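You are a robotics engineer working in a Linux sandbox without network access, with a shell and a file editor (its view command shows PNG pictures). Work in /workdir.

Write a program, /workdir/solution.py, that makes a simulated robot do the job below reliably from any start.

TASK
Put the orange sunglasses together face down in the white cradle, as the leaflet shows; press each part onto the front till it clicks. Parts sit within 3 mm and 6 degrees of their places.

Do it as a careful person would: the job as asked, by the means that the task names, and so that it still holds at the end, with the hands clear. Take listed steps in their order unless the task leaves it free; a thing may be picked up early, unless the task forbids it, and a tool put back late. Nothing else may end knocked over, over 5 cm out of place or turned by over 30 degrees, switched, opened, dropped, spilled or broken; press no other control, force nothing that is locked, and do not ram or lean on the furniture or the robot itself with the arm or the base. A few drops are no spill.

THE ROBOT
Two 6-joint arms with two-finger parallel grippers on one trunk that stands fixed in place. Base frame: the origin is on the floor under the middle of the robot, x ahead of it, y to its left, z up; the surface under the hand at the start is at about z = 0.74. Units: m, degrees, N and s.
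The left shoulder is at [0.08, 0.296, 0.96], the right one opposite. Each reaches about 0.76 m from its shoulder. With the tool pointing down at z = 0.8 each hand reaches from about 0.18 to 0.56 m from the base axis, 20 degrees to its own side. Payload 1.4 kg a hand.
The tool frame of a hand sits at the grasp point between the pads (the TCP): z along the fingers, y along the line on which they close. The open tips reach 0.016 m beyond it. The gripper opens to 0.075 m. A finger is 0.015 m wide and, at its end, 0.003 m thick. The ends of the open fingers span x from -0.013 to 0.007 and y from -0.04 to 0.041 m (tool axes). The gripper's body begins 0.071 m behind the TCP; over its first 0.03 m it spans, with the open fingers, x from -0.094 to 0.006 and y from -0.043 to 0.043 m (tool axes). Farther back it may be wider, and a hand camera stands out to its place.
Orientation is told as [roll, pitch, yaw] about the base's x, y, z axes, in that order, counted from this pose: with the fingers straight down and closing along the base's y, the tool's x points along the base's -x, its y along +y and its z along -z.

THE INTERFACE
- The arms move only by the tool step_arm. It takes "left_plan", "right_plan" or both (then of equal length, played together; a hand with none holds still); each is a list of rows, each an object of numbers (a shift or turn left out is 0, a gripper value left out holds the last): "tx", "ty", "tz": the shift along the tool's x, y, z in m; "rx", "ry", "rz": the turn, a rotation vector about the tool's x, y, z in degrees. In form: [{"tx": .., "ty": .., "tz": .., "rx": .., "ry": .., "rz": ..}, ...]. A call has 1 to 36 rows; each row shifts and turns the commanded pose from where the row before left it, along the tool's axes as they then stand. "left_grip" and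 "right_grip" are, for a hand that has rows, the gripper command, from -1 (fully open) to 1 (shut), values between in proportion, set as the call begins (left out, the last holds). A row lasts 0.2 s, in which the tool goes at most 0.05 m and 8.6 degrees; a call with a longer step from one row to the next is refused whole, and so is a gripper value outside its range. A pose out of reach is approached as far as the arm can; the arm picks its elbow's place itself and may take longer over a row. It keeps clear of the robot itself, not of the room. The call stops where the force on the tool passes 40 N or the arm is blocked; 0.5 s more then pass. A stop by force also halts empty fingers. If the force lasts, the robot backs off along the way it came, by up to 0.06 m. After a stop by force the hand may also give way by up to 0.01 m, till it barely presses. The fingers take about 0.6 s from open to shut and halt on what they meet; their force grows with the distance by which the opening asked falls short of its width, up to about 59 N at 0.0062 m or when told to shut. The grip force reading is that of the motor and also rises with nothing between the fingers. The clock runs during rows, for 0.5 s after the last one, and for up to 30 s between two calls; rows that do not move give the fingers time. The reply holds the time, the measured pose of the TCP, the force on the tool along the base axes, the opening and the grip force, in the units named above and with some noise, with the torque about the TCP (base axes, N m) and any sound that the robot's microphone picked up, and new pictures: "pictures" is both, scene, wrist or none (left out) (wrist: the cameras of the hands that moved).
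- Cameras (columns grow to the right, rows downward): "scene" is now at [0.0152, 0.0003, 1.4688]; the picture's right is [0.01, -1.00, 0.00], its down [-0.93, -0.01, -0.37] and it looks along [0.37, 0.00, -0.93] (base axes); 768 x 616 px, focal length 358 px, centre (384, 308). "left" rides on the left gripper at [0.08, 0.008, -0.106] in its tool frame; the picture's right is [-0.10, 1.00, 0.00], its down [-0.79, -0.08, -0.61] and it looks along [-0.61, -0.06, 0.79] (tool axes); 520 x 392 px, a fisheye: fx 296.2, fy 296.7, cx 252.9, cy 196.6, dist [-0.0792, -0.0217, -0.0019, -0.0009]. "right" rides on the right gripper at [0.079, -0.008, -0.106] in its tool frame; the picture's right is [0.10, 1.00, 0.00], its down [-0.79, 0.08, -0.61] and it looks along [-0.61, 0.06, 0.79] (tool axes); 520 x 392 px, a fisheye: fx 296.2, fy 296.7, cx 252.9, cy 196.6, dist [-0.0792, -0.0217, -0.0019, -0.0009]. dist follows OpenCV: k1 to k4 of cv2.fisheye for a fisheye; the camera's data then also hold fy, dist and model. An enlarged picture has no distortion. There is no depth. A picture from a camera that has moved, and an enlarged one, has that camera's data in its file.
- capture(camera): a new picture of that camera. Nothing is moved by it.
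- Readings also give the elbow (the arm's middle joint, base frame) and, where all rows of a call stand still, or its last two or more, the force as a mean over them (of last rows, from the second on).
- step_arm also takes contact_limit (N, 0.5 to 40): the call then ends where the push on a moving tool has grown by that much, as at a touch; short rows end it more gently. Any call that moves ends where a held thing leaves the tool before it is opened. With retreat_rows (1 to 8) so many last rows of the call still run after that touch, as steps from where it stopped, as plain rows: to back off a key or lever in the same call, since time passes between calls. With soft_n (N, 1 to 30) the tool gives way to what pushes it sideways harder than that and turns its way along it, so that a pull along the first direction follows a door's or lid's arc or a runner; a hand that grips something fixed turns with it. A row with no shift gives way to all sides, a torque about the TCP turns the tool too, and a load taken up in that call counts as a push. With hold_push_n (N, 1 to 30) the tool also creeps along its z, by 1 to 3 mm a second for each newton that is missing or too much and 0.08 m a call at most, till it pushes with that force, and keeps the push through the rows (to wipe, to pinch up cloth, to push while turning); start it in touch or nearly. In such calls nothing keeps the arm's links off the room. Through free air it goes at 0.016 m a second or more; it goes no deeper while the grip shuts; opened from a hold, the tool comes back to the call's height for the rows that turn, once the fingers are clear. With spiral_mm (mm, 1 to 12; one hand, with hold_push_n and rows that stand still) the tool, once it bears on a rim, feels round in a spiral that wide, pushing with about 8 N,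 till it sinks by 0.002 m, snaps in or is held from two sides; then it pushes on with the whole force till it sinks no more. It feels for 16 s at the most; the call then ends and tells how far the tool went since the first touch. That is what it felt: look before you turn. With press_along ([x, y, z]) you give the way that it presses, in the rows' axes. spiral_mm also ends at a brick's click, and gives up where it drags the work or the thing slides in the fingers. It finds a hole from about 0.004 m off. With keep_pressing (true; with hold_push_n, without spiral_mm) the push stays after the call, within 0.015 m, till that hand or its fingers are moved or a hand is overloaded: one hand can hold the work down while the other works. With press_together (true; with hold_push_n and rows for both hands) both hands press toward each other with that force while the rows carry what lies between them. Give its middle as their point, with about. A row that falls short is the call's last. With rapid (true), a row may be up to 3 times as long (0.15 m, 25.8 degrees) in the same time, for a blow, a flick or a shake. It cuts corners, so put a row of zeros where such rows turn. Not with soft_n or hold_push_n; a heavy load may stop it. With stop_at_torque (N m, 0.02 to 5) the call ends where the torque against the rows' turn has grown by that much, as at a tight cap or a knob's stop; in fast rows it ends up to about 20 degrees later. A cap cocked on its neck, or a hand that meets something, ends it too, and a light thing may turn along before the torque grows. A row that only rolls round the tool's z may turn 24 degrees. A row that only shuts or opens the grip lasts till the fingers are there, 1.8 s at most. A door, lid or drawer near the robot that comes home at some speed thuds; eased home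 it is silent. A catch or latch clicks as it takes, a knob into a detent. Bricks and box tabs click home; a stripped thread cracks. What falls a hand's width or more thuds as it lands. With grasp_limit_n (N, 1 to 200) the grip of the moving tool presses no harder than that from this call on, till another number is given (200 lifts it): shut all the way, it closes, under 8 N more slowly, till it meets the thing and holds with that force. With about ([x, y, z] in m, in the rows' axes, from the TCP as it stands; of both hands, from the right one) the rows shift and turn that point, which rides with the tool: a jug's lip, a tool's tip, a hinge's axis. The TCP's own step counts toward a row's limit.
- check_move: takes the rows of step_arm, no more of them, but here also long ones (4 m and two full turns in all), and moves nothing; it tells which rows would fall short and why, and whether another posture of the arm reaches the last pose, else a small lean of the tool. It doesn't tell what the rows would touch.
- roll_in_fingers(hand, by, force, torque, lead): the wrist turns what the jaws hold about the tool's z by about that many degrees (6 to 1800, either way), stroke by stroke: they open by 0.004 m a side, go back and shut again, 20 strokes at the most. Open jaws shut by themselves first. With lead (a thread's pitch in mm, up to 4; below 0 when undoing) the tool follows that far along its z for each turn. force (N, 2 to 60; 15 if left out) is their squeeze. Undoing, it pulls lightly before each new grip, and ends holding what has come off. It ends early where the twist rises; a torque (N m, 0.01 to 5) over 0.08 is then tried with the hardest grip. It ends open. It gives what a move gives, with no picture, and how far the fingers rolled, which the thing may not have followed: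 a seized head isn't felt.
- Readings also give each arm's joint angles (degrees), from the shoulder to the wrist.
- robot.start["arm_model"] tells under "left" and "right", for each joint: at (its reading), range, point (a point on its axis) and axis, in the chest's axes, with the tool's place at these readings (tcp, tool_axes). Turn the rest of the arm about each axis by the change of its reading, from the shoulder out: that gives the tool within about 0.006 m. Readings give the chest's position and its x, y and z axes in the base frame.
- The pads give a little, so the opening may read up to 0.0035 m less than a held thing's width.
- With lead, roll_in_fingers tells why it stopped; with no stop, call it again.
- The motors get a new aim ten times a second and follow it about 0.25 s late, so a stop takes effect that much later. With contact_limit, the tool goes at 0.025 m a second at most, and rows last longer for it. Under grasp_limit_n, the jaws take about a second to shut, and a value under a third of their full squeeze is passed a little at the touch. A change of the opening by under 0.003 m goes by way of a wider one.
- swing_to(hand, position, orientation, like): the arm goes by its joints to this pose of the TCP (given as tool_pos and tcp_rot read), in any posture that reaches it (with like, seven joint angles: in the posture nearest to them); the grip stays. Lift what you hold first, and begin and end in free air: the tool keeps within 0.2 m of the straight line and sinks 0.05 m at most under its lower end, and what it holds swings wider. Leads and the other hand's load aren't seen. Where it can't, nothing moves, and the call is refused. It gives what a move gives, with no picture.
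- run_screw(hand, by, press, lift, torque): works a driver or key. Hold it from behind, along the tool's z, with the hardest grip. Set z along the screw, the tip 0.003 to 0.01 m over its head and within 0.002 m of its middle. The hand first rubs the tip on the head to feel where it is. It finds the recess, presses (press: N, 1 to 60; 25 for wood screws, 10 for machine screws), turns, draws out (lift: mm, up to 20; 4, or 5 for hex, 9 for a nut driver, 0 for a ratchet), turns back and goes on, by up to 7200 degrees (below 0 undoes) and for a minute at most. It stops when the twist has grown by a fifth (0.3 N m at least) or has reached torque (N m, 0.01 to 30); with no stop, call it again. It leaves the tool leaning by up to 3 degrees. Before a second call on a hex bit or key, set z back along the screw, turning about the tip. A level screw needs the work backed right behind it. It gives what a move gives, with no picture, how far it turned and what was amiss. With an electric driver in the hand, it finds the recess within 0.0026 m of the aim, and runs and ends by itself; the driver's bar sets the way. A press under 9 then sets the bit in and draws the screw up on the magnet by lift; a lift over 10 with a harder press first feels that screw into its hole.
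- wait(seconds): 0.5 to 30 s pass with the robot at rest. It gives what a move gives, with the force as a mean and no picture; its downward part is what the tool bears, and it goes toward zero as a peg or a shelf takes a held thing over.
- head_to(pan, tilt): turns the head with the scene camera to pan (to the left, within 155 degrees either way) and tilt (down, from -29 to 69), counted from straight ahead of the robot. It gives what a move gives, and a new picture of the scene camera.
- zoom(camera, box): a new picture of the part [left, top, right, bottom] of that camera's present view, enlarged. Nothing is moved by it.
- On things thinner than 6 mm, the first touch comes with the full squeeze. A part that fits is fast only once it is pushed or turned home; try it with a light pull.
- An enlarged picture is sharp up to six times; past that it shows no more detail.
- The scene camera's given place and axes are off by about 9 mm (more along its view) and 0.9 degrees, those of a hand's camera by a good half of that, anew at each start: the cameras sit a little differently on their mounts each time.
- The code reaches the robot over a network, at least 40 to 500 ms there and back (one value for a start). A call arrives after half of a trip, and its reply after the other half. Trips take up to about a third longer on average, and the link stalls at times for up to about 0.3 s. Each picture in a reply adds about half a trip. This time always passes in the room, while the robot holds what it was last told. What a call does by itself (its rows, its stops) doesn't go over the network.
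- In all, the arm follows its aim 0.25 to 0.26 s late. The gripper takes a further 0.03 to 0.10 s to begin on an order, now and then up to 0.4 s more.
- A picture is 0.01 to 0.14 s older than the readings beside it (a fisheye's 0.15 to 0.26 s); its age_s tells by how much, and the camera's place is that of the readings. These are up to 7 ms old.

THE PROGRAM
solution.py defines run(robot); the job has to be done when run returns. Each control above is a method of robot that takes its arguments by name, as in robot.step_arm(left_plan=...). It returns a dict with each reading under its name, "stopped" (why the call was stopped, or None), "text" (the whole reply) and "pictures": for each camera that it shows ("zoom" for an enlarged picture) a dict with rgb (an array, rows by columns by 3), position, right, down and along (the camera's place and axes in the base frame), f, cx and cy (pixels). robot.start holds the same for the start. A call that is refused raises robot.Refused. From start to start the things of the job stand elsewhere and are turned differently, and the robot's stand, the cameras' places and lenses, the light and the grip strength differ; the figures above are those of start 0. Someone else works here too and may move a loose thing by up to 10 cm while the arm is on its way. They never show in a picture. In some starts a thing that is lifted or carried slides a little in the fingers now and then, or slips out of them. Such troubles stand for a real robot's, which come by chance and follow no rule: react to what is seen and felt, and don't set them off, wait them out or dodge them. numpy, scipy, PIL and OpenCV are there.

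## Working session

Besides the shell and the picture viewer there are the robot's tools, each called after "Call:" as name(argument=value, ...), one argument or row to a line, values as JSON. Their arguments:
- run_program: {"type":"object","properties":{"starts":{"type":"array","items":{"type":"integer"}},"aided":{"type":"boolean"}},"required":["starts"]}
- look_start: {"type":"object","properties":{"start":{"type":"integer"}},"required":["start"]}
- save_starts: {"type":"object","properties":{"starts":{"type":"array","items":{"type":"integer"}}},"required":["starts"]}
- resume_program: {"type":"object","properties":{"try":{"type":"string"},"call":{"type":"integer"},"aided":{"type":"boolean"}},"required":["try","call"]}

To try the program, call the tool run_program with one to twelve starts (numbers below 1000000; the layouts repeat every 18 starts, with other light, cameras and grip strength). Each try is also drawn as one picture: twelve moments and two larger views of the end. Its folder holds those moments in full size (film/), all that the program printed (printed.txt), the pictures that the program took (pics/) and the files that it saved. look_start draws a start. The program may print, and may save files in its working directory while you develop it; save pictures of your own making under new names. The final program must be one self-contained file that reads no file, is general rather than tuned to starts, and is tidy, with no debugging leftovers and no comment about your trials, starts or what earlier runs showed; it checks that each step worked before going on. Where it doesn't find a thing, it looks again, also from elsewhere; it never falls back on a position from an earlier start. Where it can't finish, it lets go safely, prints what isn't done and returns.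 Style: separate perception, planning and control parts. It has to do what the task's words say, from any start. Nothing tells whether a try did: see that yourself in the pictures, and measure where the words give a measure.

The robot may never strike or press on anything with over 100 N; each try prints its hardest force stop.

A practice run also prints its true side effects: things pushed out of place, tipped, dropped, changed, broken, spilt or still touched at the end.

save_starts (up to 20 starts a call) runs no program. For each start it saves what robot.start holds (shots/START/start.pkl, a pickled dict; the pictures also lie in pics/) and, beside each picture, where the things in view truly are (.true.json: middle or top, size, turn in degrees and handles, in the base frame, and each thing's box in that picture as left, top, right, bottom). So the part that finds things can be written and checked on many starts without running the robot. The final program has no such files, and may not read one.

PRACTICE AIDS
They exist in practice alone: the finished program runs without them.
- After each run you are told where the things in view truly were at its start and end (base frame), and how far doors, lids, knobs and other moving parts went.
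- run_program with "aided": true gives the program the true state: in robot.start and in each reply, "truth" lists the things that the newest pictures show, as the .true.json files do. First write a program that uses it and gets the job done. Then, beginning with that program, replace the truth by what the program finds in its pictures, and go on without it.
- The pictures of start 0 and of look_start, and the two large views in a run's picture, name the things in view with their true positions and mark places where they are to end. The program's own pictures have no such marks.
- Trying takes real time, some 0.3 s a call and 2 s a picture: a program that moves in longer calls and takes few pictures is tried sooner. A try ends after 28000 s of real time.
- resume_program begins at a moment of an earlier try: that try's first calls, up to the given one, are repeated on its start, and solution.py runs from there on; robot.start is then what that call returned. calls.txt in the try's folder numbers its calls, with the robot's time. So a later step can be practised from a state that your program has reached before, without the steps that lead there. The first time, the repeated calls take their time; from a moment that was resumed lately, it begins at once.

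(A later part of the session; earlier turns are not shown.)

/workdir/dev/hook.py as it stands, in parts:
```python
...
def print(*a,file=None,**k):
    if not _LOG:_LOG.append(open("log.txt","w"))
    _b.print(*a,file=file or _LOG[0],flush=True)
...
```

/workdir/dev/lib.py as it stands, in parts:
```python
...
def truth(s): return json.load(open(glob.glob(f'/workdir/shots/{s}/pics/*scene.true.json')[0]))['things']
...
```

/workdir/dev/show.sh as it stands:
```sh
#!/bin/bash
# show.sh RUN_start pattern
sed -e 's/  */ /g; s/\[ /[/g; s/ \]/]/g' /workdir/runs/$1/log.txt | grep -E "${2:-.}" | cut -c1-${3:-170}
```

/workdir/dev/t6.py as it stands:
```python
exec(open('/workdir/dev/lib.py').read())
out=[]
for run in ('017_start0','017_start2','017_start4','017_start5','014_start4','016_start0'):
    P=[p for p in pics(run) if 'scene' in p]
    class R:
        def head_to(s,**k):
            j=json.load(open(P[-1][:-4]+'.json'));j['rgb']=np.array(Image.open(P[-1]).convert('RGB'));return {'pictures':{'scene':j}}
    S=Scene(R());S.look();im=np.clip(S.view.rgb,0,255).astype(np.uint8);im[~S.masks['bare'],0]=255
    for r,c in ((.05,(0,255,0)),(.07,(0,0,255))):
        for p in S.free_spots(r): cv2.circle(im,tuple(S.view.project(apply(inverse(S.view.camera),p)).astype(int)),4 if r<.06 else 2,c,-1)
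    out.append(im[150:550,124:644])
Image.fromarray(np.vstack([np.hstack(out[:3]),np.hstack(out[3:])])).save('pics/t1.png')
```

```bash
cd /workdir && dev/show.sh 017_start0 . 150; tail -3 runs/017_start0/trace.txt | cut -c1-400
```

```text
[8 f1 p2] calib True [3.8 -3.2 -8.2 0.1 0.3 0.5]
[14 f3 p5] calib True [-7.6 -0.2 6.3 0.1 -0.2 -0.2]
[18 f6 p9] cradle (457.5,52.0,762.0 yaw -89.9 tilt 0.0)
[22 f10 p12] cradle (457.4,52.0,762.0 yaw -89.9 tilt 0.1) [-0.3 0.2 0.2 0.5 -1.7 1.5 4.4 -3.6]
[27 f14 p15] cradle (457.6,51.9,762.3 yaw -89.8 tilt 0.3) [0.5 -0.1 -0.2 -2. 1.8 -2.5 -8. -2.]
[30 f15 p17] found ['(530.0,284.8,764.0 yaw -83.0 tilt 0.0)']
[30 f15 p17] == front left lean 5
[32 f16 p18] seen (531.2,285.1,763.6 yaw -83.0 tilt 0.2) [2.9 -0.4 -48.8 -0.5 -0.2 0.8]
[35 f17 p19] seen (530.6,285.4,763.2 yaw -83.1 tilt 0.3) [-0.9 -0.3 -13.6 0. 0. -0.1]
[37 f18 p20] seen (530.5,284.6,763.7 yaw -83.2 tilt 0.2) [-0.7 -0. 0.1 -0.2 0.1 0.]
[40 f19 p21] held 0.0211 0.98 [-0.1 0.5 -0.3 0. 0.1 -0.1] [-0. -0.2 -0.2 0.1 -0.2 -0.1]
[42 f20 p22] check 0.98 [0. -0. -0. 0. 0.1 0.1]
[43 f22 p23] hover [0. -0.1 0.2 -0.2 -0.2 -0.1] [-0.1 -3.2 34.5 0.3 -0.4 -0.7]
[45 f24 p24] hover [-0.3 -0.3 0.1 -0.1 -0.2 -0.1] [0.7 2.4 7.5 0.3 0.7 0.6]
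[47 f26 p25] hover [0.3 -0.2 0.1 -0.1 -0.2 -0.1] [-1.1 1.2 6.6 0. 0.2 0.2]
[49 f28 p26] hover [-0.2 -0.4 0.1 -0.1 -0.1 -0.] [0.1 0.8 7.1 0.2 0. 0.1]
[51 f30 p27] hover [-0.2 -0.2 -0.1 -0.2 -0. 0.] [-0.2 0.1 6.2 0.1 -0.1 -0.1]
[51 f30 p27] elbow 58.2
[52 f30 p27] down [-0.3 -0.3 0.9 -0.2 0. -0.2] [-1.1, -0.7, 5.2]
[57 f33 p29] part 0.79 [-0.1 -1.5 2. -0.5 -0.6 -0.3]
[61 f35 p32] found ['(371.0,242.9,764.0 yaw 118.4 tilt 0.0)', '(328.2,321.9,764.0 yaw -61.9 tilt 0.0)']
[61 f35 p32] == right lens left lean 10
[63 f36 p33] seen (327.8,322.3,762.4 yaw -62.0 tilt 0.1) [4.1 -1.1 -46.9 -0.1 0.9 -0.1]
[65 f37 p34] seen (327.5,323.5,762.2 yaw -61.7 tilt 0.3) [-4.5 0.3 -14.5 -0.1 0.3 0.5]
[67 f38 p35] seen (328.0,322.9,762.3 yaw -61.7 tilt 0.3) [0.1 -1.2 0.2 -0.2 0.3 0.1]
[70 f39 p36] held 0.0398 0.79 [0.1 -1.3 0.6 -1.2 -0.3 -0.7] [0.3 -0.2 0.8 -1.4 -0.6 -0.7]
[72 f40 p37] check 0.82 [0.1 -0.1 -0. -0.9 0.3 0.9]
[73 f42 p38] hover [0.2 1.3 -0.4 -0.5 -0. -0.3] [1.5 -4.3 33.8 0.4 -0.5 -0.6]
[75 f44 p39] hover [-0.7 0.9 -0.1 -0.7 -0. -0.1] [-0.3 1. 15.8 0.4 0.6 0.7]
[77 f46 p40] hover [-0.1 0.7 -0.3 -0.7 -0. -0.1] [-0.9 -0.2 13.9 0.3 -0.1 0.1]
[79 f48 p41] hover [0.1 0.4 -0. -0.6 -0. -0.2] [-0.4 -0.1 5.9 0.2 -0.1 0.2]
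[79 f48 p41] elbow 59.9
[80 f48 p41] down [-0. -0.4 2.3 -0.2 0.1 0.1] [-0.6, -0.2, 4.8]
[86 f48 p41] finger 5 [0.3 -1.4 1.2 0. 0.1 -0.2] [-5.6, 3.0, 7.5] 1
[89 f52 p42] play 0.75 [-0.3 0.3 0. 0. -0. 0.2]
[90 f53 p43] part 1.0 [0.6 1.3 -1.9 -0.5 -0.2 -0.2]
[93 f54 p45] found ['(371.1,243.0,764.0 yaw 118.3 tilt 0.0)']
[93 f54 p45] == left lens left lean 0
[95 f55 p46] seen (369.6,244.4,762.3 yaw -61.5 tilt 0.2) [1.4 0.6 -47. -0.7 0.4 1.]
[97 f56 p47] seen (369.6,244.9,762.2 yaw -61.5 tilt 0.1) [-0.7 0.2 -14.3 -0.4 0.4 -0.7]
[99 f57 p48] seen (369.4,244.6,761.9 yaw -61.7 tilt 0.2) [0.4 0.4 -0.5 0.1 0. -0.5]
[102 f58 p49] held 0.0398 0.93 [0.2 0.2 0.1 -0. -0.3 0.6] [0.6 -0.2 -0.3 0. -0.3 0.1]
[104 f59 p50] check 0.69 [0.3 -0.1 -0.1 0.4 0.5 0.2]
[105 f61 p51] hover [-0.1 -1.7 -0.4 -0.7 0.7 -0.4] [2.6 1.9 31.1 1.1 -1.5 0.7]
[107 f63 p52] hover [-1.5 0.4 -0.5 -0.6 0.1 -0.] [-1.8 -2.6 17. -0.1 1.4 -0.5]
[109 f65 p53] hover [-0.5 0.3 0. -0.3 -0. -0.1] [1.1 0.8 13.6 -0.2 -0. -0.2]
[111 f67 p54] hover [-0.3 0.3 0.1 -0.4 0.1 -0.1] [-0.5 -0.9 13.7 0.3 0.1 0.2]
[113 f69 p55] hover [0.4 -0.2 0.1 -0.3 0. -0.1] [0.2 0.5 6.3 0. 0. 0.2]
[115 f71 p56] hover [-0.3 0.1 -0.1 -0.3 0.1 -0.] [-0.2 -0.6 5.9 -0.2 0. -0.]
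[115 f71 p56] elbow 64.3
[116 f71 p56] down [-0.1 -1.4 0.4 -0.3 0. -0.] [-1.4, 0.1, 3.4]
[122 f71 p56] finger 5 [0.1 -0.7 1.6 0.1 0.1 -0.1] [2.3, -2.8, 9.3] 1
[125 f75 p57] play 0.74 [-0.1 -0.5 0. 0. 0. -0.]
[126 f76 p58] part 1.0 [0.1 0.6 -2.2 -0.5 -0.2 1.4]
[130 f78 p61] found ['(359.8,-51.3,740.0 yaw 60.6 tilt 0.0)']
[130 f78 p61] == nose pad right lean 15
[133 f79 p62] seen (359.8,-50.6,738.4 yaw 61.4 tilt 0.1) [-3.1 2.2 -50.3 0.3 0.7 0.4]
[135 f80 p63] seen (359.4,-49.6,737.5 yaw 61.6 tilt 0.2) [-2.8 0.9 -14.7 -0.3 0.3 0.2]
[137 f81 p64] seen (359.8,-49.1,737.6 yaw 61.5 tilt 0.0) [-0.8 0.6 0.6 0.1 -0.1 -0.2]
[140 f82 p65] held 0.0122 0.94 [-0.2 -0.7 -0.5 0.4 0.1 -1.] [-0.2 -1.7 -0.1 0.3 0.1 -1.]
[143 f83 p66] check 0.98 [-0.1 0. 0. 0.2 0.2 0.2]
[144 f85 p67] hover [-0.1 -4.2 0.4 0.4 -0.3 0.5] [5.9 -5.6 17.5 -2.9 -1. 0.5]
[146 f87 p68] hover [-0.1 0.5 1.7 0.4 0.1 0.1] [4.5 -4.7 4.1 -0.5 -1.3 -0.8]
[148 f89 p69] hover [0.9 0. 0.7 0.2 -0. -0.] [-0.4 0.6 9.3 -0.1 0.1 -0.]
[150 f91 p70] hover [0. -0.6 -0.3 0. -0.1 0.1] [-0.5 2. 13.9 0.4 0.2 -0.3]
[152 f93 p71] hover [0.2 -0.4 -0.7 0. -0. 0.] [-0.9 0.4 12.7 0.1 0.5 0.2]
[154 f95 p72] hover [0.4 0.1 -0.6 0. -0. -0.] [-0.1 -0.8 12.1 0.1 -0.1 -0.1]
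[156 f97 p73] hover [0.1 0.2 0.6 0.1 -0. -0.] [0.7 -0.9 8.3 -0. -0.1 -0.1]
[157 f97 p73] elbow 30.6
[158 f97 p73] down [-0.8 1.4 8.4 0.6 0.3 -0.2] [-0.6, 1.5, 0.8]
[160 f97 p74] press 5 [-1.1 1.8 0.8 0.7 0.5 0.] [3.3, 4.2, 8.5] 0
[161 f97 p74] press 12 [-1.4 2.3 -0.4 0.8 0.6 0.] [-2.2, -1.5, 12.7] 0
[162 f97 p74] press 18 [-1.9 2.4 -2. 0.8 0.8 0.3] [0.7, 0.3, 19.5] 0
Traceback (most recent call last):
 File "solution.py", line 1478, in run
 try: _run(_Proxy(robot))
 ~~~~^^^^^^^^^^^^^^^
 File "solution.py", line 1428, in run
 Job(robot).do()
 ~~~~~~~~~~~~~^^
 File "solution.py", line 1423, in do
 self.attempt(step)
 ~~~~~~~~~~~~^^^^^^
 File "solution.py", line 1410, in attempt
 self.insert(hand, step, aim, target)
 ~~~~~~~~~~~^^^^^^^^^^^^^^^^^^^^^^^^^
 File "solution.py", line 1378, in insert
 note('spiral', off(), hand.reply['text'].split('first touch')[-1][:30], hand.reply['stopped'][28:70], hand.clicks)
 ~~~~~~~~~~~~~~~~~~~~~^^^^^^^
TypeError: 'NoneType' object is not subscriptable
END frame front [0.46, 0.05, 0.769] -90.0 0
END sun lens [0.457, 0.016, 0.767] -90.0 0
END sun lens [0.457, 0.085, 0.767] -88.0 0
END nose pad [0.462, 0.053, 0.779] -89.0 2
END brow bar [0.561, 0.12, 0.746] 107.0 0
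END temple arm [0.478, -0.18, 0.82] -94.0 0
END temple arm [0.474, -0.24, 0.82] -94.0 0
161 step_arm right {'right_plan': 8, 'hold_push_n': 12, 'press_along': [0.27, -0.01, 0.96]} t 310.1 [0.471, 0.0567, 0.792] [-2.2, -1.5, 12.7] 0.0122 32.9 None []
162 step_arm right {'right_plan': 8, 'hold_push_n': 18, 'press_along': [0.27, -0.01, 0.96]} t 312.3 [0.4711, 0.0571, 0.7904] [0.7, 0.3, 19.5] 0.0122 33.5 None []
164 step_arm right {'right_plan': 8, 'hold_push_n': 18, 'press_along': [0.27, -0.01, 0.96], 'spiral_mm': 4} t 329.5 [0.4695, 0.0595, 0.7923] [1.2, 1.9, 11.1] 0.0122 33.5 None ['the right tool went since the first touch: [0.0001, -0.0005, 0.0001]']
```

```bash
cd /workdir && sed -i "s/'014_start4','016_start0'/'013_start0','012_start0'/" dev/t6.py && python3 dev/t6.py; ls -la pics/t1.png
```

```text
-rw-r--r-- 1 agent agent 1565636 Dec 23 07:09 pics/t1.png
```

View /workdir/pics/t1.png

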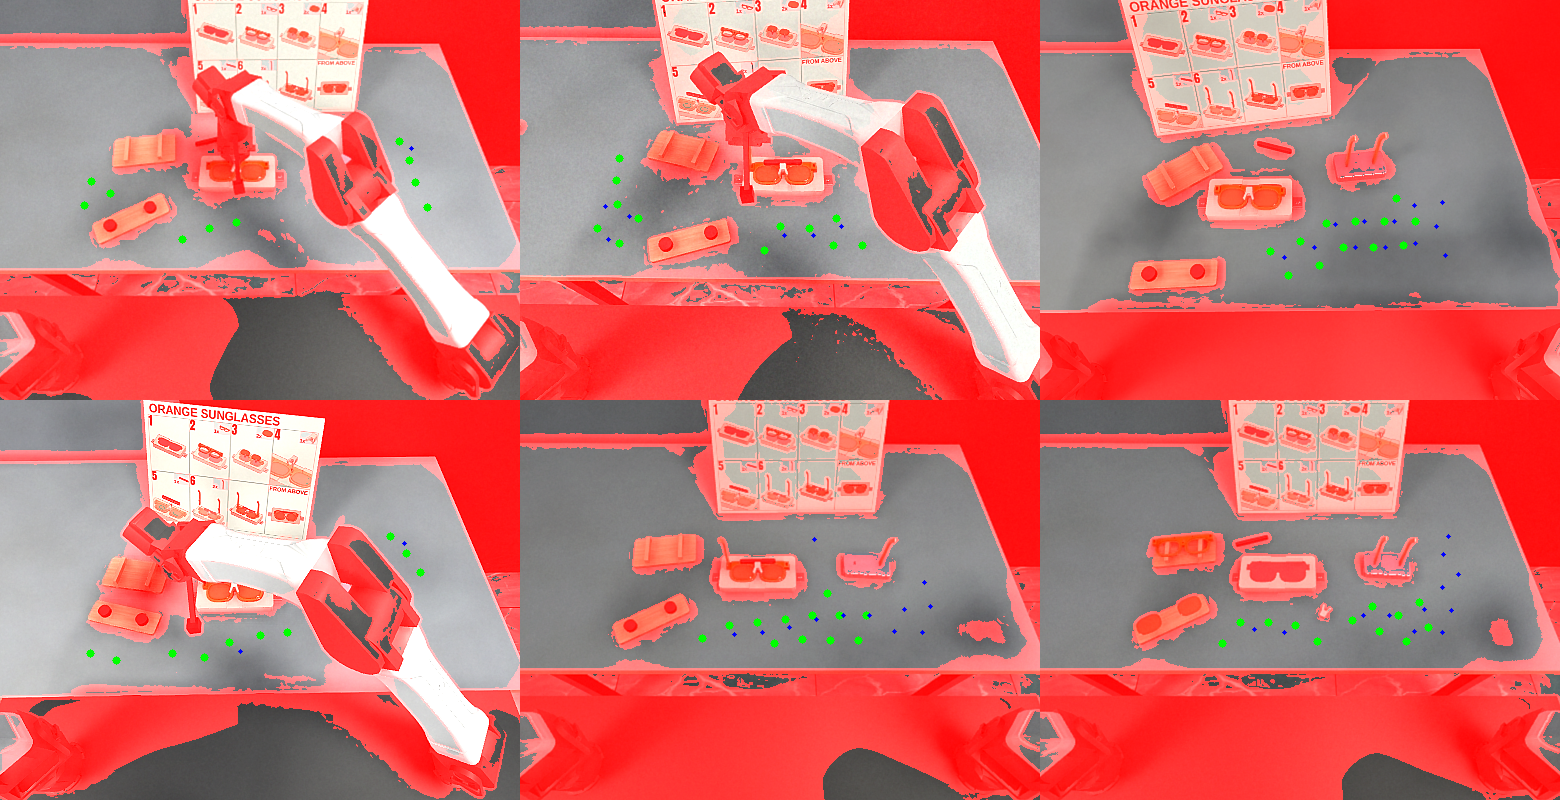

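```bash
cd /workdir && dev/show.sh 017_start2 '==|held|hover|down|press|spiral|finger|part|play|END|elbow' 130 | sed -e 's/^\[[0-9]* \(f[0-9]* p[0-9]*\)\]/\1/' | tail -75
```

```text
f35 p32 == right lens left lean 15
f39 p36 held 0.0399 0.84 [0.9 0.3 0.9 0.4 -0.2 0.6] [0.9 -0.1 1.2 0.5 -0.2 0.6]
f42 p38 hover [2.9 1. -0.7 -0.3 0.2 -0.3] [-1.3 -2.8 32.8 -0.1 -0.7 -0.2]
f44 p39 hover [0.1 1.9 -0.5 -0. 0.1 -0.] [1.4 0.5 16. 0.4 0.5 0.5]
f46 p40 hover [0.4 0.8 0. 0.2 0.2 -0.] [-0.6 -0.2 13. -0.4 -0.1 0.2]
f48 p41 hover [0.5 0.5 -0.4 0.3 0.3 0.] [-0.9 -1.1 5.5 -0.2 0. 0.]
f50 p42 hover [0. 0.7 -0.4 -0.9 0.1 0.1] [0.3 -0.8 5.4 1.2 0. 0.]
f52 p43 hover [0.1 0.8 -0.1 -0.8 0. 0.] [-0.2 -0.8 5.7 0.3 0. -0.]
f54 p44 hover [0.6 0.2 -0.5 -0.7 0.1 -0.1] [0.2 1.1 7.4 0.1 0. -0.]
f54 p44 elbow 54.0
f54 p44 down [-1.1 -0.1 2.9 -0.4 -0.1 0.] [2.5, -1.1, 8.6]
f54 p44 finger 5 [-0.4 -0.7 -0.1 0. -0.1 0.1] [-6.1, 4.7, 6.3] 1
f58 p45 play 0.9 [0.6 -0.4 0. 0. -0. 0.1]
f59 p46 part 1.0 [-0.9 1.1 -2.3 -0.3 0.3 1.2]
f60 p48 == left lens left lean 0
f64 p52 held 0.0399 0.93 [0.1 0.2 0.1 0.3 -0.4 0.5] [0.4 -0.1 -0.1 0.5 -0.3 0.1]
f67 p54 hover [-0.6 -1. -0.4 0.1 1.1 -0.5] [2.2 1.9 31.3 0.3 -1.7 0.8]
f69 p55 hover [-1.8 0.7 1.1 0.2 -0. -0.] [0.3 -1.5 15.1 -0. 1.4 -0.7]
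f71 p56 hover [-1.6 0.9 0.6 0.1 -0.1 0.] [-0.1 -1.3 13.6 -0.1 0.1 0.1]
f73 p57 hover [-0.8 0.1 0.2 0.1 -0.1 -0.] [0.6 1.4 15.5 0.1 0. -0.2]
f75 p58 hover [0.1 -0.5 -0. 0.2 -0. -0.1] [-0.6 -0.1 14.1 -0.2 -0.1 0.1]
f77 p59 hover [-0.5 0.2 -0.1 0.2 -0.1 -0.] [0.2 -0.6 6.3 -0.2 0. -0.]
f79 p60 hover [-0.2 -0.1 -0. 0.2 -0. -0.] [-0.2 0.1 6.6 0.2 0.1 0.]
f79 p60 elbow 55.9
f79 p60 down [-0.2 0.1 0.4 -0.2 0. 0.1] [3.2, -1.3, 6.2]
f79 p60 finger 5 [-0.4 -0.9 1.3 -0.2 0.2 -0.1] [-0.5, 0.0, 7.8] 1
f83 p61 play 0.83 [0.6 -0.4 0. 0. 0. 0.2]
f84 p62 part 1.0 [-1.7 0.8 -2.7 -0.3 -0. -0.3]
f85 p64 == nose pad right lean 15
f89 p68 held 0.0122 0.91 [-0. 0.8 0.4 0.1 -0.1 -0.1] [-0. 1. -0.1 0.1 -0.1 -0.1]
f92 p70 hover [-3.4 0. 0. 0. 0.2 0.2] [2.4 -3.9 31.8 -0.4 0.1 0.9]
f94 p71 hover [-0.5 0.3 -0.4 -0. 0.2 0.1] [-0.1 1.9 11. 0.8 -0.4 -1.1]
f96 p72 hover [-0.4 -0.2 -0.2 -0.1 0.1 0.1] [-0.5 0.1 10.6 -0.2 -0.2 -0.2]
f96 p72 elbow 60.5
f96 p72 down [-0.4 0.1 2.6 0.2 0.2 0.1] [2.9, 2.4, 6.6]
f96 p73 press 5 [-0.7 0.9 1.4 0.3 0.3 0.1] [-1.0, 0.3, 7.2] 0
f96 p73 press 12 [-1.1 1.2 -4.9 0.4 0.3 0.2] [0.5, 1.6, 15.0] 1
f100 p75 play 0.82 [0.1 -0.7 0. 0. -0. -0.1]
f101 p76 part 0.84 [-0.9 -0.4 -4.3 0.9 -0.2 0.6]
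f102 p78 == brow bar right lean 20
f106 p82 held 0.0082 1.0 [-0.5 -0. 0.8 0. 0.2 -0.] [-0.2 -0. 1.2 0. 0.3 -0.]
f109 p84 hover [1.1 0.4 -1.2 -0.1 0.2 -0.3] [1.6 -3.1 34.5 0.3 -0.5 0.]
f111 p85 hover [-0. -0.3 -0.5 -0. 0.2 -0.1] [0.6 0.9 16.1 -0. -0.2 -0.2]
f113 p86 hover [0.3 0.3 -0.6 -0.2 0.1 -0.2] [0.1 -1.5 12.2 0.1 -0. 0.4]
f115 p87 hover [0.1 -0. -0.1 -0.2 0.2 -0.1] [-0.9 1.6 7.7 0.3 0.1 0.]
f117 p88 hover [0. -0.1 -0.2 -0.1 0.1 -0.1] [0.7 -1. 12.1 -0.5 -0.2 -0.3]
f119 p89 hover [-0.2 0.2 0.6 -0.1 0.1 -0.] [-0.3 -0.2 5.7 0.1 0.2 0.2]
f119 p89 elbow 55.5
f119 p89 down [0.2 -0.8 4.5 -0. 0. -0.2] [0.0, 1.4, 5.6]
f119 p90 press 5 [-0.1 -0.8 4.2 -0. 0. -0.2] [-1.9, -0.4, 7.3] 0
f119 p90 press 12 [-0.8 -1.3 2.8 0.1 0.2 -0.1] [-7.0, -3.9, 10.8] 0
f119 p90 press 18 [-1.5 -0.8 1. -0. 0.6 -0.1] [-0.9, -1.0, 20.4] 0
f119 p91 spiral [-0. 1.7 -3.7 1.1 4.7 0.9] : [0.0007, -0.0028, -0.0063]
c ): it sank and bears again, or is held fro 1
f123 p93 play 0.85 [0.6 -0.6 0. 0. -0. 0.]
f124 p94 part 0.64 [0.8 2.1 1. 9.7 -2.2 0.6]
f126 p97 == left temple right lean 30
f131 p102 held 0.0043 1.0 [0.2 1.5 2.2 -0. -0.1 0.] [0.2 -4.1 1.4 -0.6 -0.1 0.]
f134 p104 hover [-0.8 3.2 0.3 0.5 -0.2 -0.5] [-0.8 -5.2 32.8 -0.4 0.9 1.3]
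f136 p105 hover [-0.1 1.4 -0.4 0.3 -0.2 -0.2] [3.4 0.5 15.1 0.2 -0.7 -1.1]
f138 p106 hover [-0.3 1.3 0.3 0.3 -0.1 -0.2] [1.4 -2.2 11.4 -0.3 -0.5 0.1]
f140 p107 hover [-0. 0.7 0. 0.3 -0.2 -0.3] [-0.4 0.5 13.7 -0.1 0.3 -0.1]
f142 p108 hover [-0.1 0.5 -0.1 0.3 -0.1 -0.1] [-0.6 0.7 12.7 0.1 0. -0.3]
f144 p109 hover [-0.2 0.2 -0.1 0.2 -0.1 -0.2] [-0.2 0.4 12.2 0. 0. 0.2]
f144 p109 elbow 53.8
f144 p109 down [0.2 0.1 10.2 0.1 -0.2 0.3] [1.5, 2.1, 8.2]
f144 p110 press 5 [-0.9 2. 10.2 0.5 0. 0.3] [2.3, 3.4, 9.0] 0
 note('spiral', off(), hand.reply['text'].split('first touch')[-1][:30], hand.reply['stopped'][28:70], hand.clicks)
END frame front [0.46, 0.001, 0.77] -89.0 1
END sun lens [0.458, -0.034, 0.768] -88.0 1
END sun lens [0.457, 0.035, 0.767] -89.0 1
END nose pad [0.462, 0.001, 0.774] -89.0 1
END brow bar [0.483, 0.001, 0.774] 91.0 1
END temple arm [0.466, 0.069, 0.845] -91.0 3
END temple arm [0.529, -0.214, 0.82] -97.0 0
```

```bash
cd /workdir && dev/show.sh 018_start0 . 150 | head -32
```

```text
posture left [True] [30.8 53.6 57.7 64.4 92.6 30.7]
base sametop [0.3 0.2 -4.1] [0. -0.2 0.3 -0.3 -0.1 0.] [-0.1 -0.1 -4.6] [0. 0.1 -0.1 0.1 0. 0.2]
base samelen [-0.4 -0. -4.] [0. -0.2 0.4 -0.1 0. -0.1] [0.1 -0.2 -4.3] [0. -0.1 0.2 -0.2 0. 0.]
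base cont [1.1 -0.2 -4.2] [0. 0.2 -0.3 0.1 0. 0.] [0. -0. -4.5] [0. 0. 0. -0. 0. 0.]
all+ sametop [0.8 0.1 -4.4] [0.1 0.3 -0.5 0.3 0.2 -0.1] [1. -1.2 -3.8] [0. -0.1 0.2 -0.4 -0.2 0.]
all+ samelen [0.7 -0.5 -3.7] [0. 0.2 -0.5 0.3 0.2 0.2] [0.4 0. -2.7] [-0.1 -0.3 0.2 -0.1 -0.2 -0.2]
all+ cont [1. -0.6 -4.6] [0. 0.3 -0.4 0.1 0. 0.] [-0.1 -0.1 -3.4] [0. -0.1 -0.1 0.1 0. 0.]
all- sametop [0.1 0. -4.9] [0. 0.1 -0.1 -0. 0.2 0.2] [-0.2 0.1 -4.2] [0.1 -0.2 0.3 -0.3 0.1 0.1]
all- samelen [0.7 0.2 -4.5] [0. 0.1 -0.2 0.1 0. 0.] [0.1 -0.1 -3.5] [0. 0.2 -0.5 0.4 0. 0.]
all- cont [0.4 -0.2 -3.1] [0.1 -0.2 0. -0. 0. 0.] [0.1 -0.3 -3.4] [0. -0.1 0. -0. 0. 0.]
posture left [True] [26.9 43.1 77.4 59.5 90. 26.9]
base sametop [-0.1 -0.2 -3.4] [0.1 -0.3 0.3 -0.2 0.2 -0.1] [-1.5 0.4 -4.] [0. -0.6 0.9 -0.7 -0. 0.1]
base samelen [0.3 -0.3 -4.5] [0.1 0. 0.1 -0.3 0.3 0.] [-0.1 -1. -4.4] [0. 0.1 -0. -0.1 -0.2 0.]
base cont [-0.2 0. -3.8] [0. 0.1 -0.1 0. 0. 0.] [-0.6 0.4 -4.8] [-0.1 0. 0.2 -0.1 0. 0.]
all+ sametop [0.4 0. -4.] [-0.2 0.1 -0.2 0.1 -0.3 -0.1] [-0.9 0.2 -4.5] [0. -0.1 0.3 -0.2 -0. -0.1]
all+ samelen [0.4 0.1 -4.1] [-0.1 0.2 -0.3 0.3 -0.1 -0.1] [-0.7 -0.1 -3.3] [0. -0.2 0.2 -0.1 -0.1 0.]
all+ cont [-0.2 -0.3 -4.] [0.1 0.1 -0.1 0.1 0. 0.] [0.3 0.3 -3.7] [0. 0. 0.1 -0.1 0. 0.]
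all- sametop [0.2 0.6 -4.4] [0. 0.1 -0. 0. 0.1 -0.1] [0.3 0.4 -4.4] [0. -0.1 0.1 -0.3 0.1 0.]
all- samelen [-0.4 0.1 -4.9] [0. 0.1 0.1 0. 0.1 0.] [-0.4 -0.4 -4.4] [0.1 -0.2 0.3 -0.4 -0. -0.1]
all- cont [0.2 0. -4.1] [0. 0.1 -0.1 0. -0. 0.] [-0.1 -0.1 -3.8] [0. 0. -0. 0. 0. 0.]
posture right [True] [37.6 51.6 61.2 55.2 99.1 36.7]
base sametop [0.3 0.7 -4.2] [-0. 0.2 -0.4 0.3 0.1 -0.] [0.3 -0.2 -2.9] [-0. -0.1 -0.1 0.1 0. -0.]
base samelen [-0. -0. -3.2] [0.1 0.2 -0.7 0.5 0.2 -0.] [-0.2 0.1 -5.] [-0.1 0.1 0. 0.1 -0.3 -0.]
base cont [-1.2 -0.5 -4.4] [-0. -0.2 0.5 -0.1 -0.2 -0.] [-0. 0.5 -3.3] [-0. -0.1 0. -0. 0.1 -0.]
all+ sametop [-0.4 -0.7 -3.5] [-0.1 0.1 -0.2 0.4 -0.1 -0.] [0.2 -0.4 -3.9] [-0.1 0. -0.1 0.1 -0.1 0.1]
all+ samelen [-0. -0.6 -4.2] [-0.1 -0.4 0.6 -0.5 -0.2 -0.3] [-0.2 0. -4.3] [-0. 0. 0.1 -0.1 0. -0.2]
all+ cont [-0.1 0.6 -4.1] [0.1 0. -0.1 -0. 0. -0.] [0.7 -0.3 -4.1] [-0.1 0.1 -0.2 -0. 0. -0.1]
all- sametop [0. -0.5 -3.6] [-0. -0.3 0.6 -0.5 0.1 -0.1] [0.2 -0.2 -4.6] [-0.1 -0.2 0.6 -0.5 -0.2 -0.]
all- samelen [-0.8 0.3 -3.1] [-0. -0.1 0. 0.2 -0.2 0.1] [-0.2 -0.1 -4.7] [0.1 0. 0.1 -0.1 0.2 -0.]
all- cont [0.9 0.4 -3.5] [-0. 0.1 -0.4 0.2 0. -0.] [0.2 0.7 -4.3] [-0. 0. -0.1 -0.1 -0. -0.]
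posture right [True] [48.8 45.8 73.8 39.6 112.1 44.7]
base sametop [0.3 -0.2 -3.] [-0. -0.4 0.3 -0.4 0.1 -0.] [-0.2 0.5 -3.9] [0.1 -0.2 0.4 -0.3 0.1 0.3]
```

```bash
cd /workdir && for s in 2 4 5; do dev/show.sh 017_start$s . 130 | sed -e 's/^\[[0-9]* \(f[0-9]* p[0-9]*\)\]/\1/' | awk '/== front/{p=1} /== right lens/{p=0} p' | grep -E 'held|hover|down|part|elbow'; echo; done; grep -n -A2 "hold_push" runs/017_start0/trace.txt | cut -c1-200 | head -8
```

```text
f19 p21 held 0.0212 0.94 [0.7 0.2 0.8 -0.1 0.1 -0.3] [-0. 0.2 0.9 0. 0.4 0.]
f22 p23 hover [-1.8 1.6 1.1 0.1 -0.2 0.3] [2.3 -3.8 34.8 -0.3 -0.3 -1.1]
f24 p24 hover [-1.2 0.4 0.3 0.1 -0.2 0.2] [-0.2 3. 7.4 0.4 0.6 1.]
f26 p25 hover [-0.5 0. 0.1 0.1 -0.1 0.1] [-0.7 0.4 7. 0. -0.1 0.2]
f28 p26 hover [-0.3 -0. -0.2 0. -0.1 0.] [0.9 0.8 7.1 0.2 -0.2 0.1]
f30 p27 hover [-0.5 -0. 0. -0. -0.1 0.] [0.4 -0.2 5. 0.1 0.4 -0.3]
f30 p27 elbow 60.7
f30 p27 down [-0.9 -0.9 1.6 -0.3 -0. 0.1] [0.2, -0.9, 7.3]
f33 p29 part 0.78 [-2.1 -1.7 0.5 -2.2 0.8 0.3]

f19 p21 held 0.0213 0.98 [-0.4 0.1 0.1 -0.1 0.1 0.2] [-0. -0.1 0.3 0.1 0.1 0.1]
f22 p23 hover [1. -0.3 0.2 -0.4 0.2 0.1] [-0.3 -1.9 35.2 0.7 -0.6 -0.]
f24 p24 hover [0.8 -0.1 0.2 -0.3 0.1 0.1] [-1.1 0.9 6.7 0.3 0.4 -0.2]
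f26 p25 hover [0.4 0.2 0.3 -0.2 0.1 0.1] [-1. -0. 6.7 -0.1 -0.1 0.1]
f28 p26 hover [0.4 -0. -0. -0.1 0.1 0.] [1.1 -0.3 5.7 0.2 0.1 -0.]
f30 p27 hover [0.3 0.1 -0. -0.1 0. 0.] [-0.3 0.2 6.5 0.1 0.2 -0.]
f30 p27 elbow 78.2
f30 p27 down [-0.2 -1.5 1.7 -0.2 -0.1 0.1] [4.8, -2.1, 7.2]
f33 p29 part 0.84 [-0.3 -1.4 2.1 -5.3 -0.7 0.3]

f19 p21 held 0.0213 1.0 [0. -0.1 0.3 0. 0.2 -0.] [-0. -1. 0.3 0.1 0.2 -0.1]
f22 p23 hover [1.7 -0.8 0.1 0.3 -0. 0.] [-3.7 -1.8 33.2 -0.4 0.1 -0.9]
f24 p24 hover [0.8 -0.5 -0. 0.3 0.2 0.1] [0.8 1.4 7.4 0.4 -0.3 0.9]
f26 p25 hover [0.6 -0.6 -0.2 0.1 0. -0.] [1. 1.1 7.2 0. 0.1 0.2]
f28 p26 hover [-0.1 -0.1 -0.1 0.1 0.1 0.1] [-0.2 0. 7.2 -0.2 -0.1 0.]
f30 p27 hover [-0.2 -0.1 -0.1 0.1 0. 0.] [0.1 0.2 6.3 -0. 0.2 0.1]
f30 p27 elbow 76.0
f30 p27 down [-0.6 -0.8 1.9 -0.2 -0. 0.1] [0.8, -0.5, 4.7]
f33 p29 part 0.73 [-0.6 -1.2 1.8 -0.4 0.6 0.5]

44:86 step_arm left {'left_plan': 8, 'hold_push_n': 5, 'press_along': [0.17, 0.01, 0.99]} t 155.6 [0.4531, 0.026, 0.7836] [-5.6, 3.0, 7.5] 0.0 27.8 None ['heard: snap']
45-87 step_arm left {'left_plan': 6} t 157.4 [0.4537, 0.026, 0.8025] [-0.1, -1.0, -1.6] 0.0 28.4 None []
46-88 step_arm left {'left_plan': 32, 'left_grip': -1.0} t 164.5 [0.4656, 0.0584, 0.8507] [4.6, -2.8, -0.4] 0.0745 0.2 None []
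--
65:122 step_arm left {'left_plan': 8, 'hold_push_n': 5, 'press_along': [-0.0, 0.01, 1.0]} t 228.3 [0.4549, 0.0924, 0.7827] [2.3, -2.8, 9.3] 0.0 0.3 None ['heard: snap']
66-123 step_arm left {'left_plan': 6} t 230.1 [0.4554, 0.0925, 0.8021] [0.5, -0.6, -1.7] 0.0 0.0 None []
67-124 step_arm left {'left_plan': 32, 'left_grip': -1.0} t 237.2 [0.4677, 0.0594, 0.8521] [5.0, -2.7, 0.7] 0.0748 0.1 None []
--
```

```bash
cd /workdir && cat > dev/t7.py <<'E'
exec(open('/workdir/dev/lib.py').read())
T=truth(0)
for t in T: print({k:t[k] for k in t if k!='box'})
E
python3 dev/t7.py | cut -c1-220; sed -n 1,40p runs/017_start2/printed.txt | cut -c1-200; ls runs/017_start2 | grep -v fit_
```

```text
{'name': 'frame front', 'centre': [0.533, 0.283, 0.771], 'size': [0.147, 0.056, 0.014], 'yaw': -83.0, 'tilt': 0, 'foot_top_z': [0.764, 0.778]}
{'name': 'sun lens', 'centre': [0.328, 0.321, 0.766], 'size': [0.052, 0.041, 0.004], 'yaw': -62.0, 'tilt': 0, 'foot_top_z': [0.764, 0.768]}
{'name': 'sun lens', 'centre': [0.371, 0.242, 0.766], 'size': [0.052, 0.041, 0.004], 'yaw': -62.0, 'tilt': 0, 'foot_top_z': [0.764, 0.768]}
{'name': 'nose pad', 'centre': [0.365, -0.057, 0.746], 'size': [0.021, 0.028, 0.013], 'yaw': 61.0, 'tilt': 0, 'foot_top_z': [0.74, 0.753]}
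{'name': 'brow bar', 'centre': [0.561, 0.12, 0.746], 'size': [0.085, 0.009, 0.012], 'yaw': 107.0, 'tilt': 0, 'foot_top_z': [0.74, 0.752]}
{'name': 'temple arm', 'centre': [0.478, -0.18, 0.82], 'size': [0.005, 0.03, 0.139], 'yaw': -94.0, 'tilt': 0, 'foot_top_z': [0.751, 0.89]}
{'name': 'temple arm', 'centre': [0.474, -0.24, 0.82], 'size': [0.005, 0.03, 0.139], 'yaw': -94.0, 'tilt': 0, 'foot_top_z': [0.751, 0.89]}
{'name': 'lens holder', 'centre': [0.349, 0.281, 0.752], 'size': [0.16, 0.05, 0.024], 'yaw': -62.0, 'tilt': 0, 'foot_top_z': [0.74, 0.764]}
{'name': 'frame rest', 'centre': [0.53, 0.283, 0.752], 'size': [0.15, 0.08, 0.024], 'yaw': -83.0, 'tilt': 0, 'foot_top_z': [0.74, 0.764]}
{'name': 'temple holder', 'centre': [0.485, -0.21, 0.75], 'size': [0.11, 0.06, 0.02], 'yaw': -94.0, 'tilt': 0, 'foot_top_z': [0.74, 0.76]}
, hand.reply['stopped'][28:70], hand.clicks)
                                                                            ~~~~~~~~~~~~~~~~~~~~~^^^^^^^
TypeError: 'NoneType' object is not subscriptable

calls.txt
film
film.png
fits.pkl
log.txt
pics
printed.txt
solution.py
trace.txt
```

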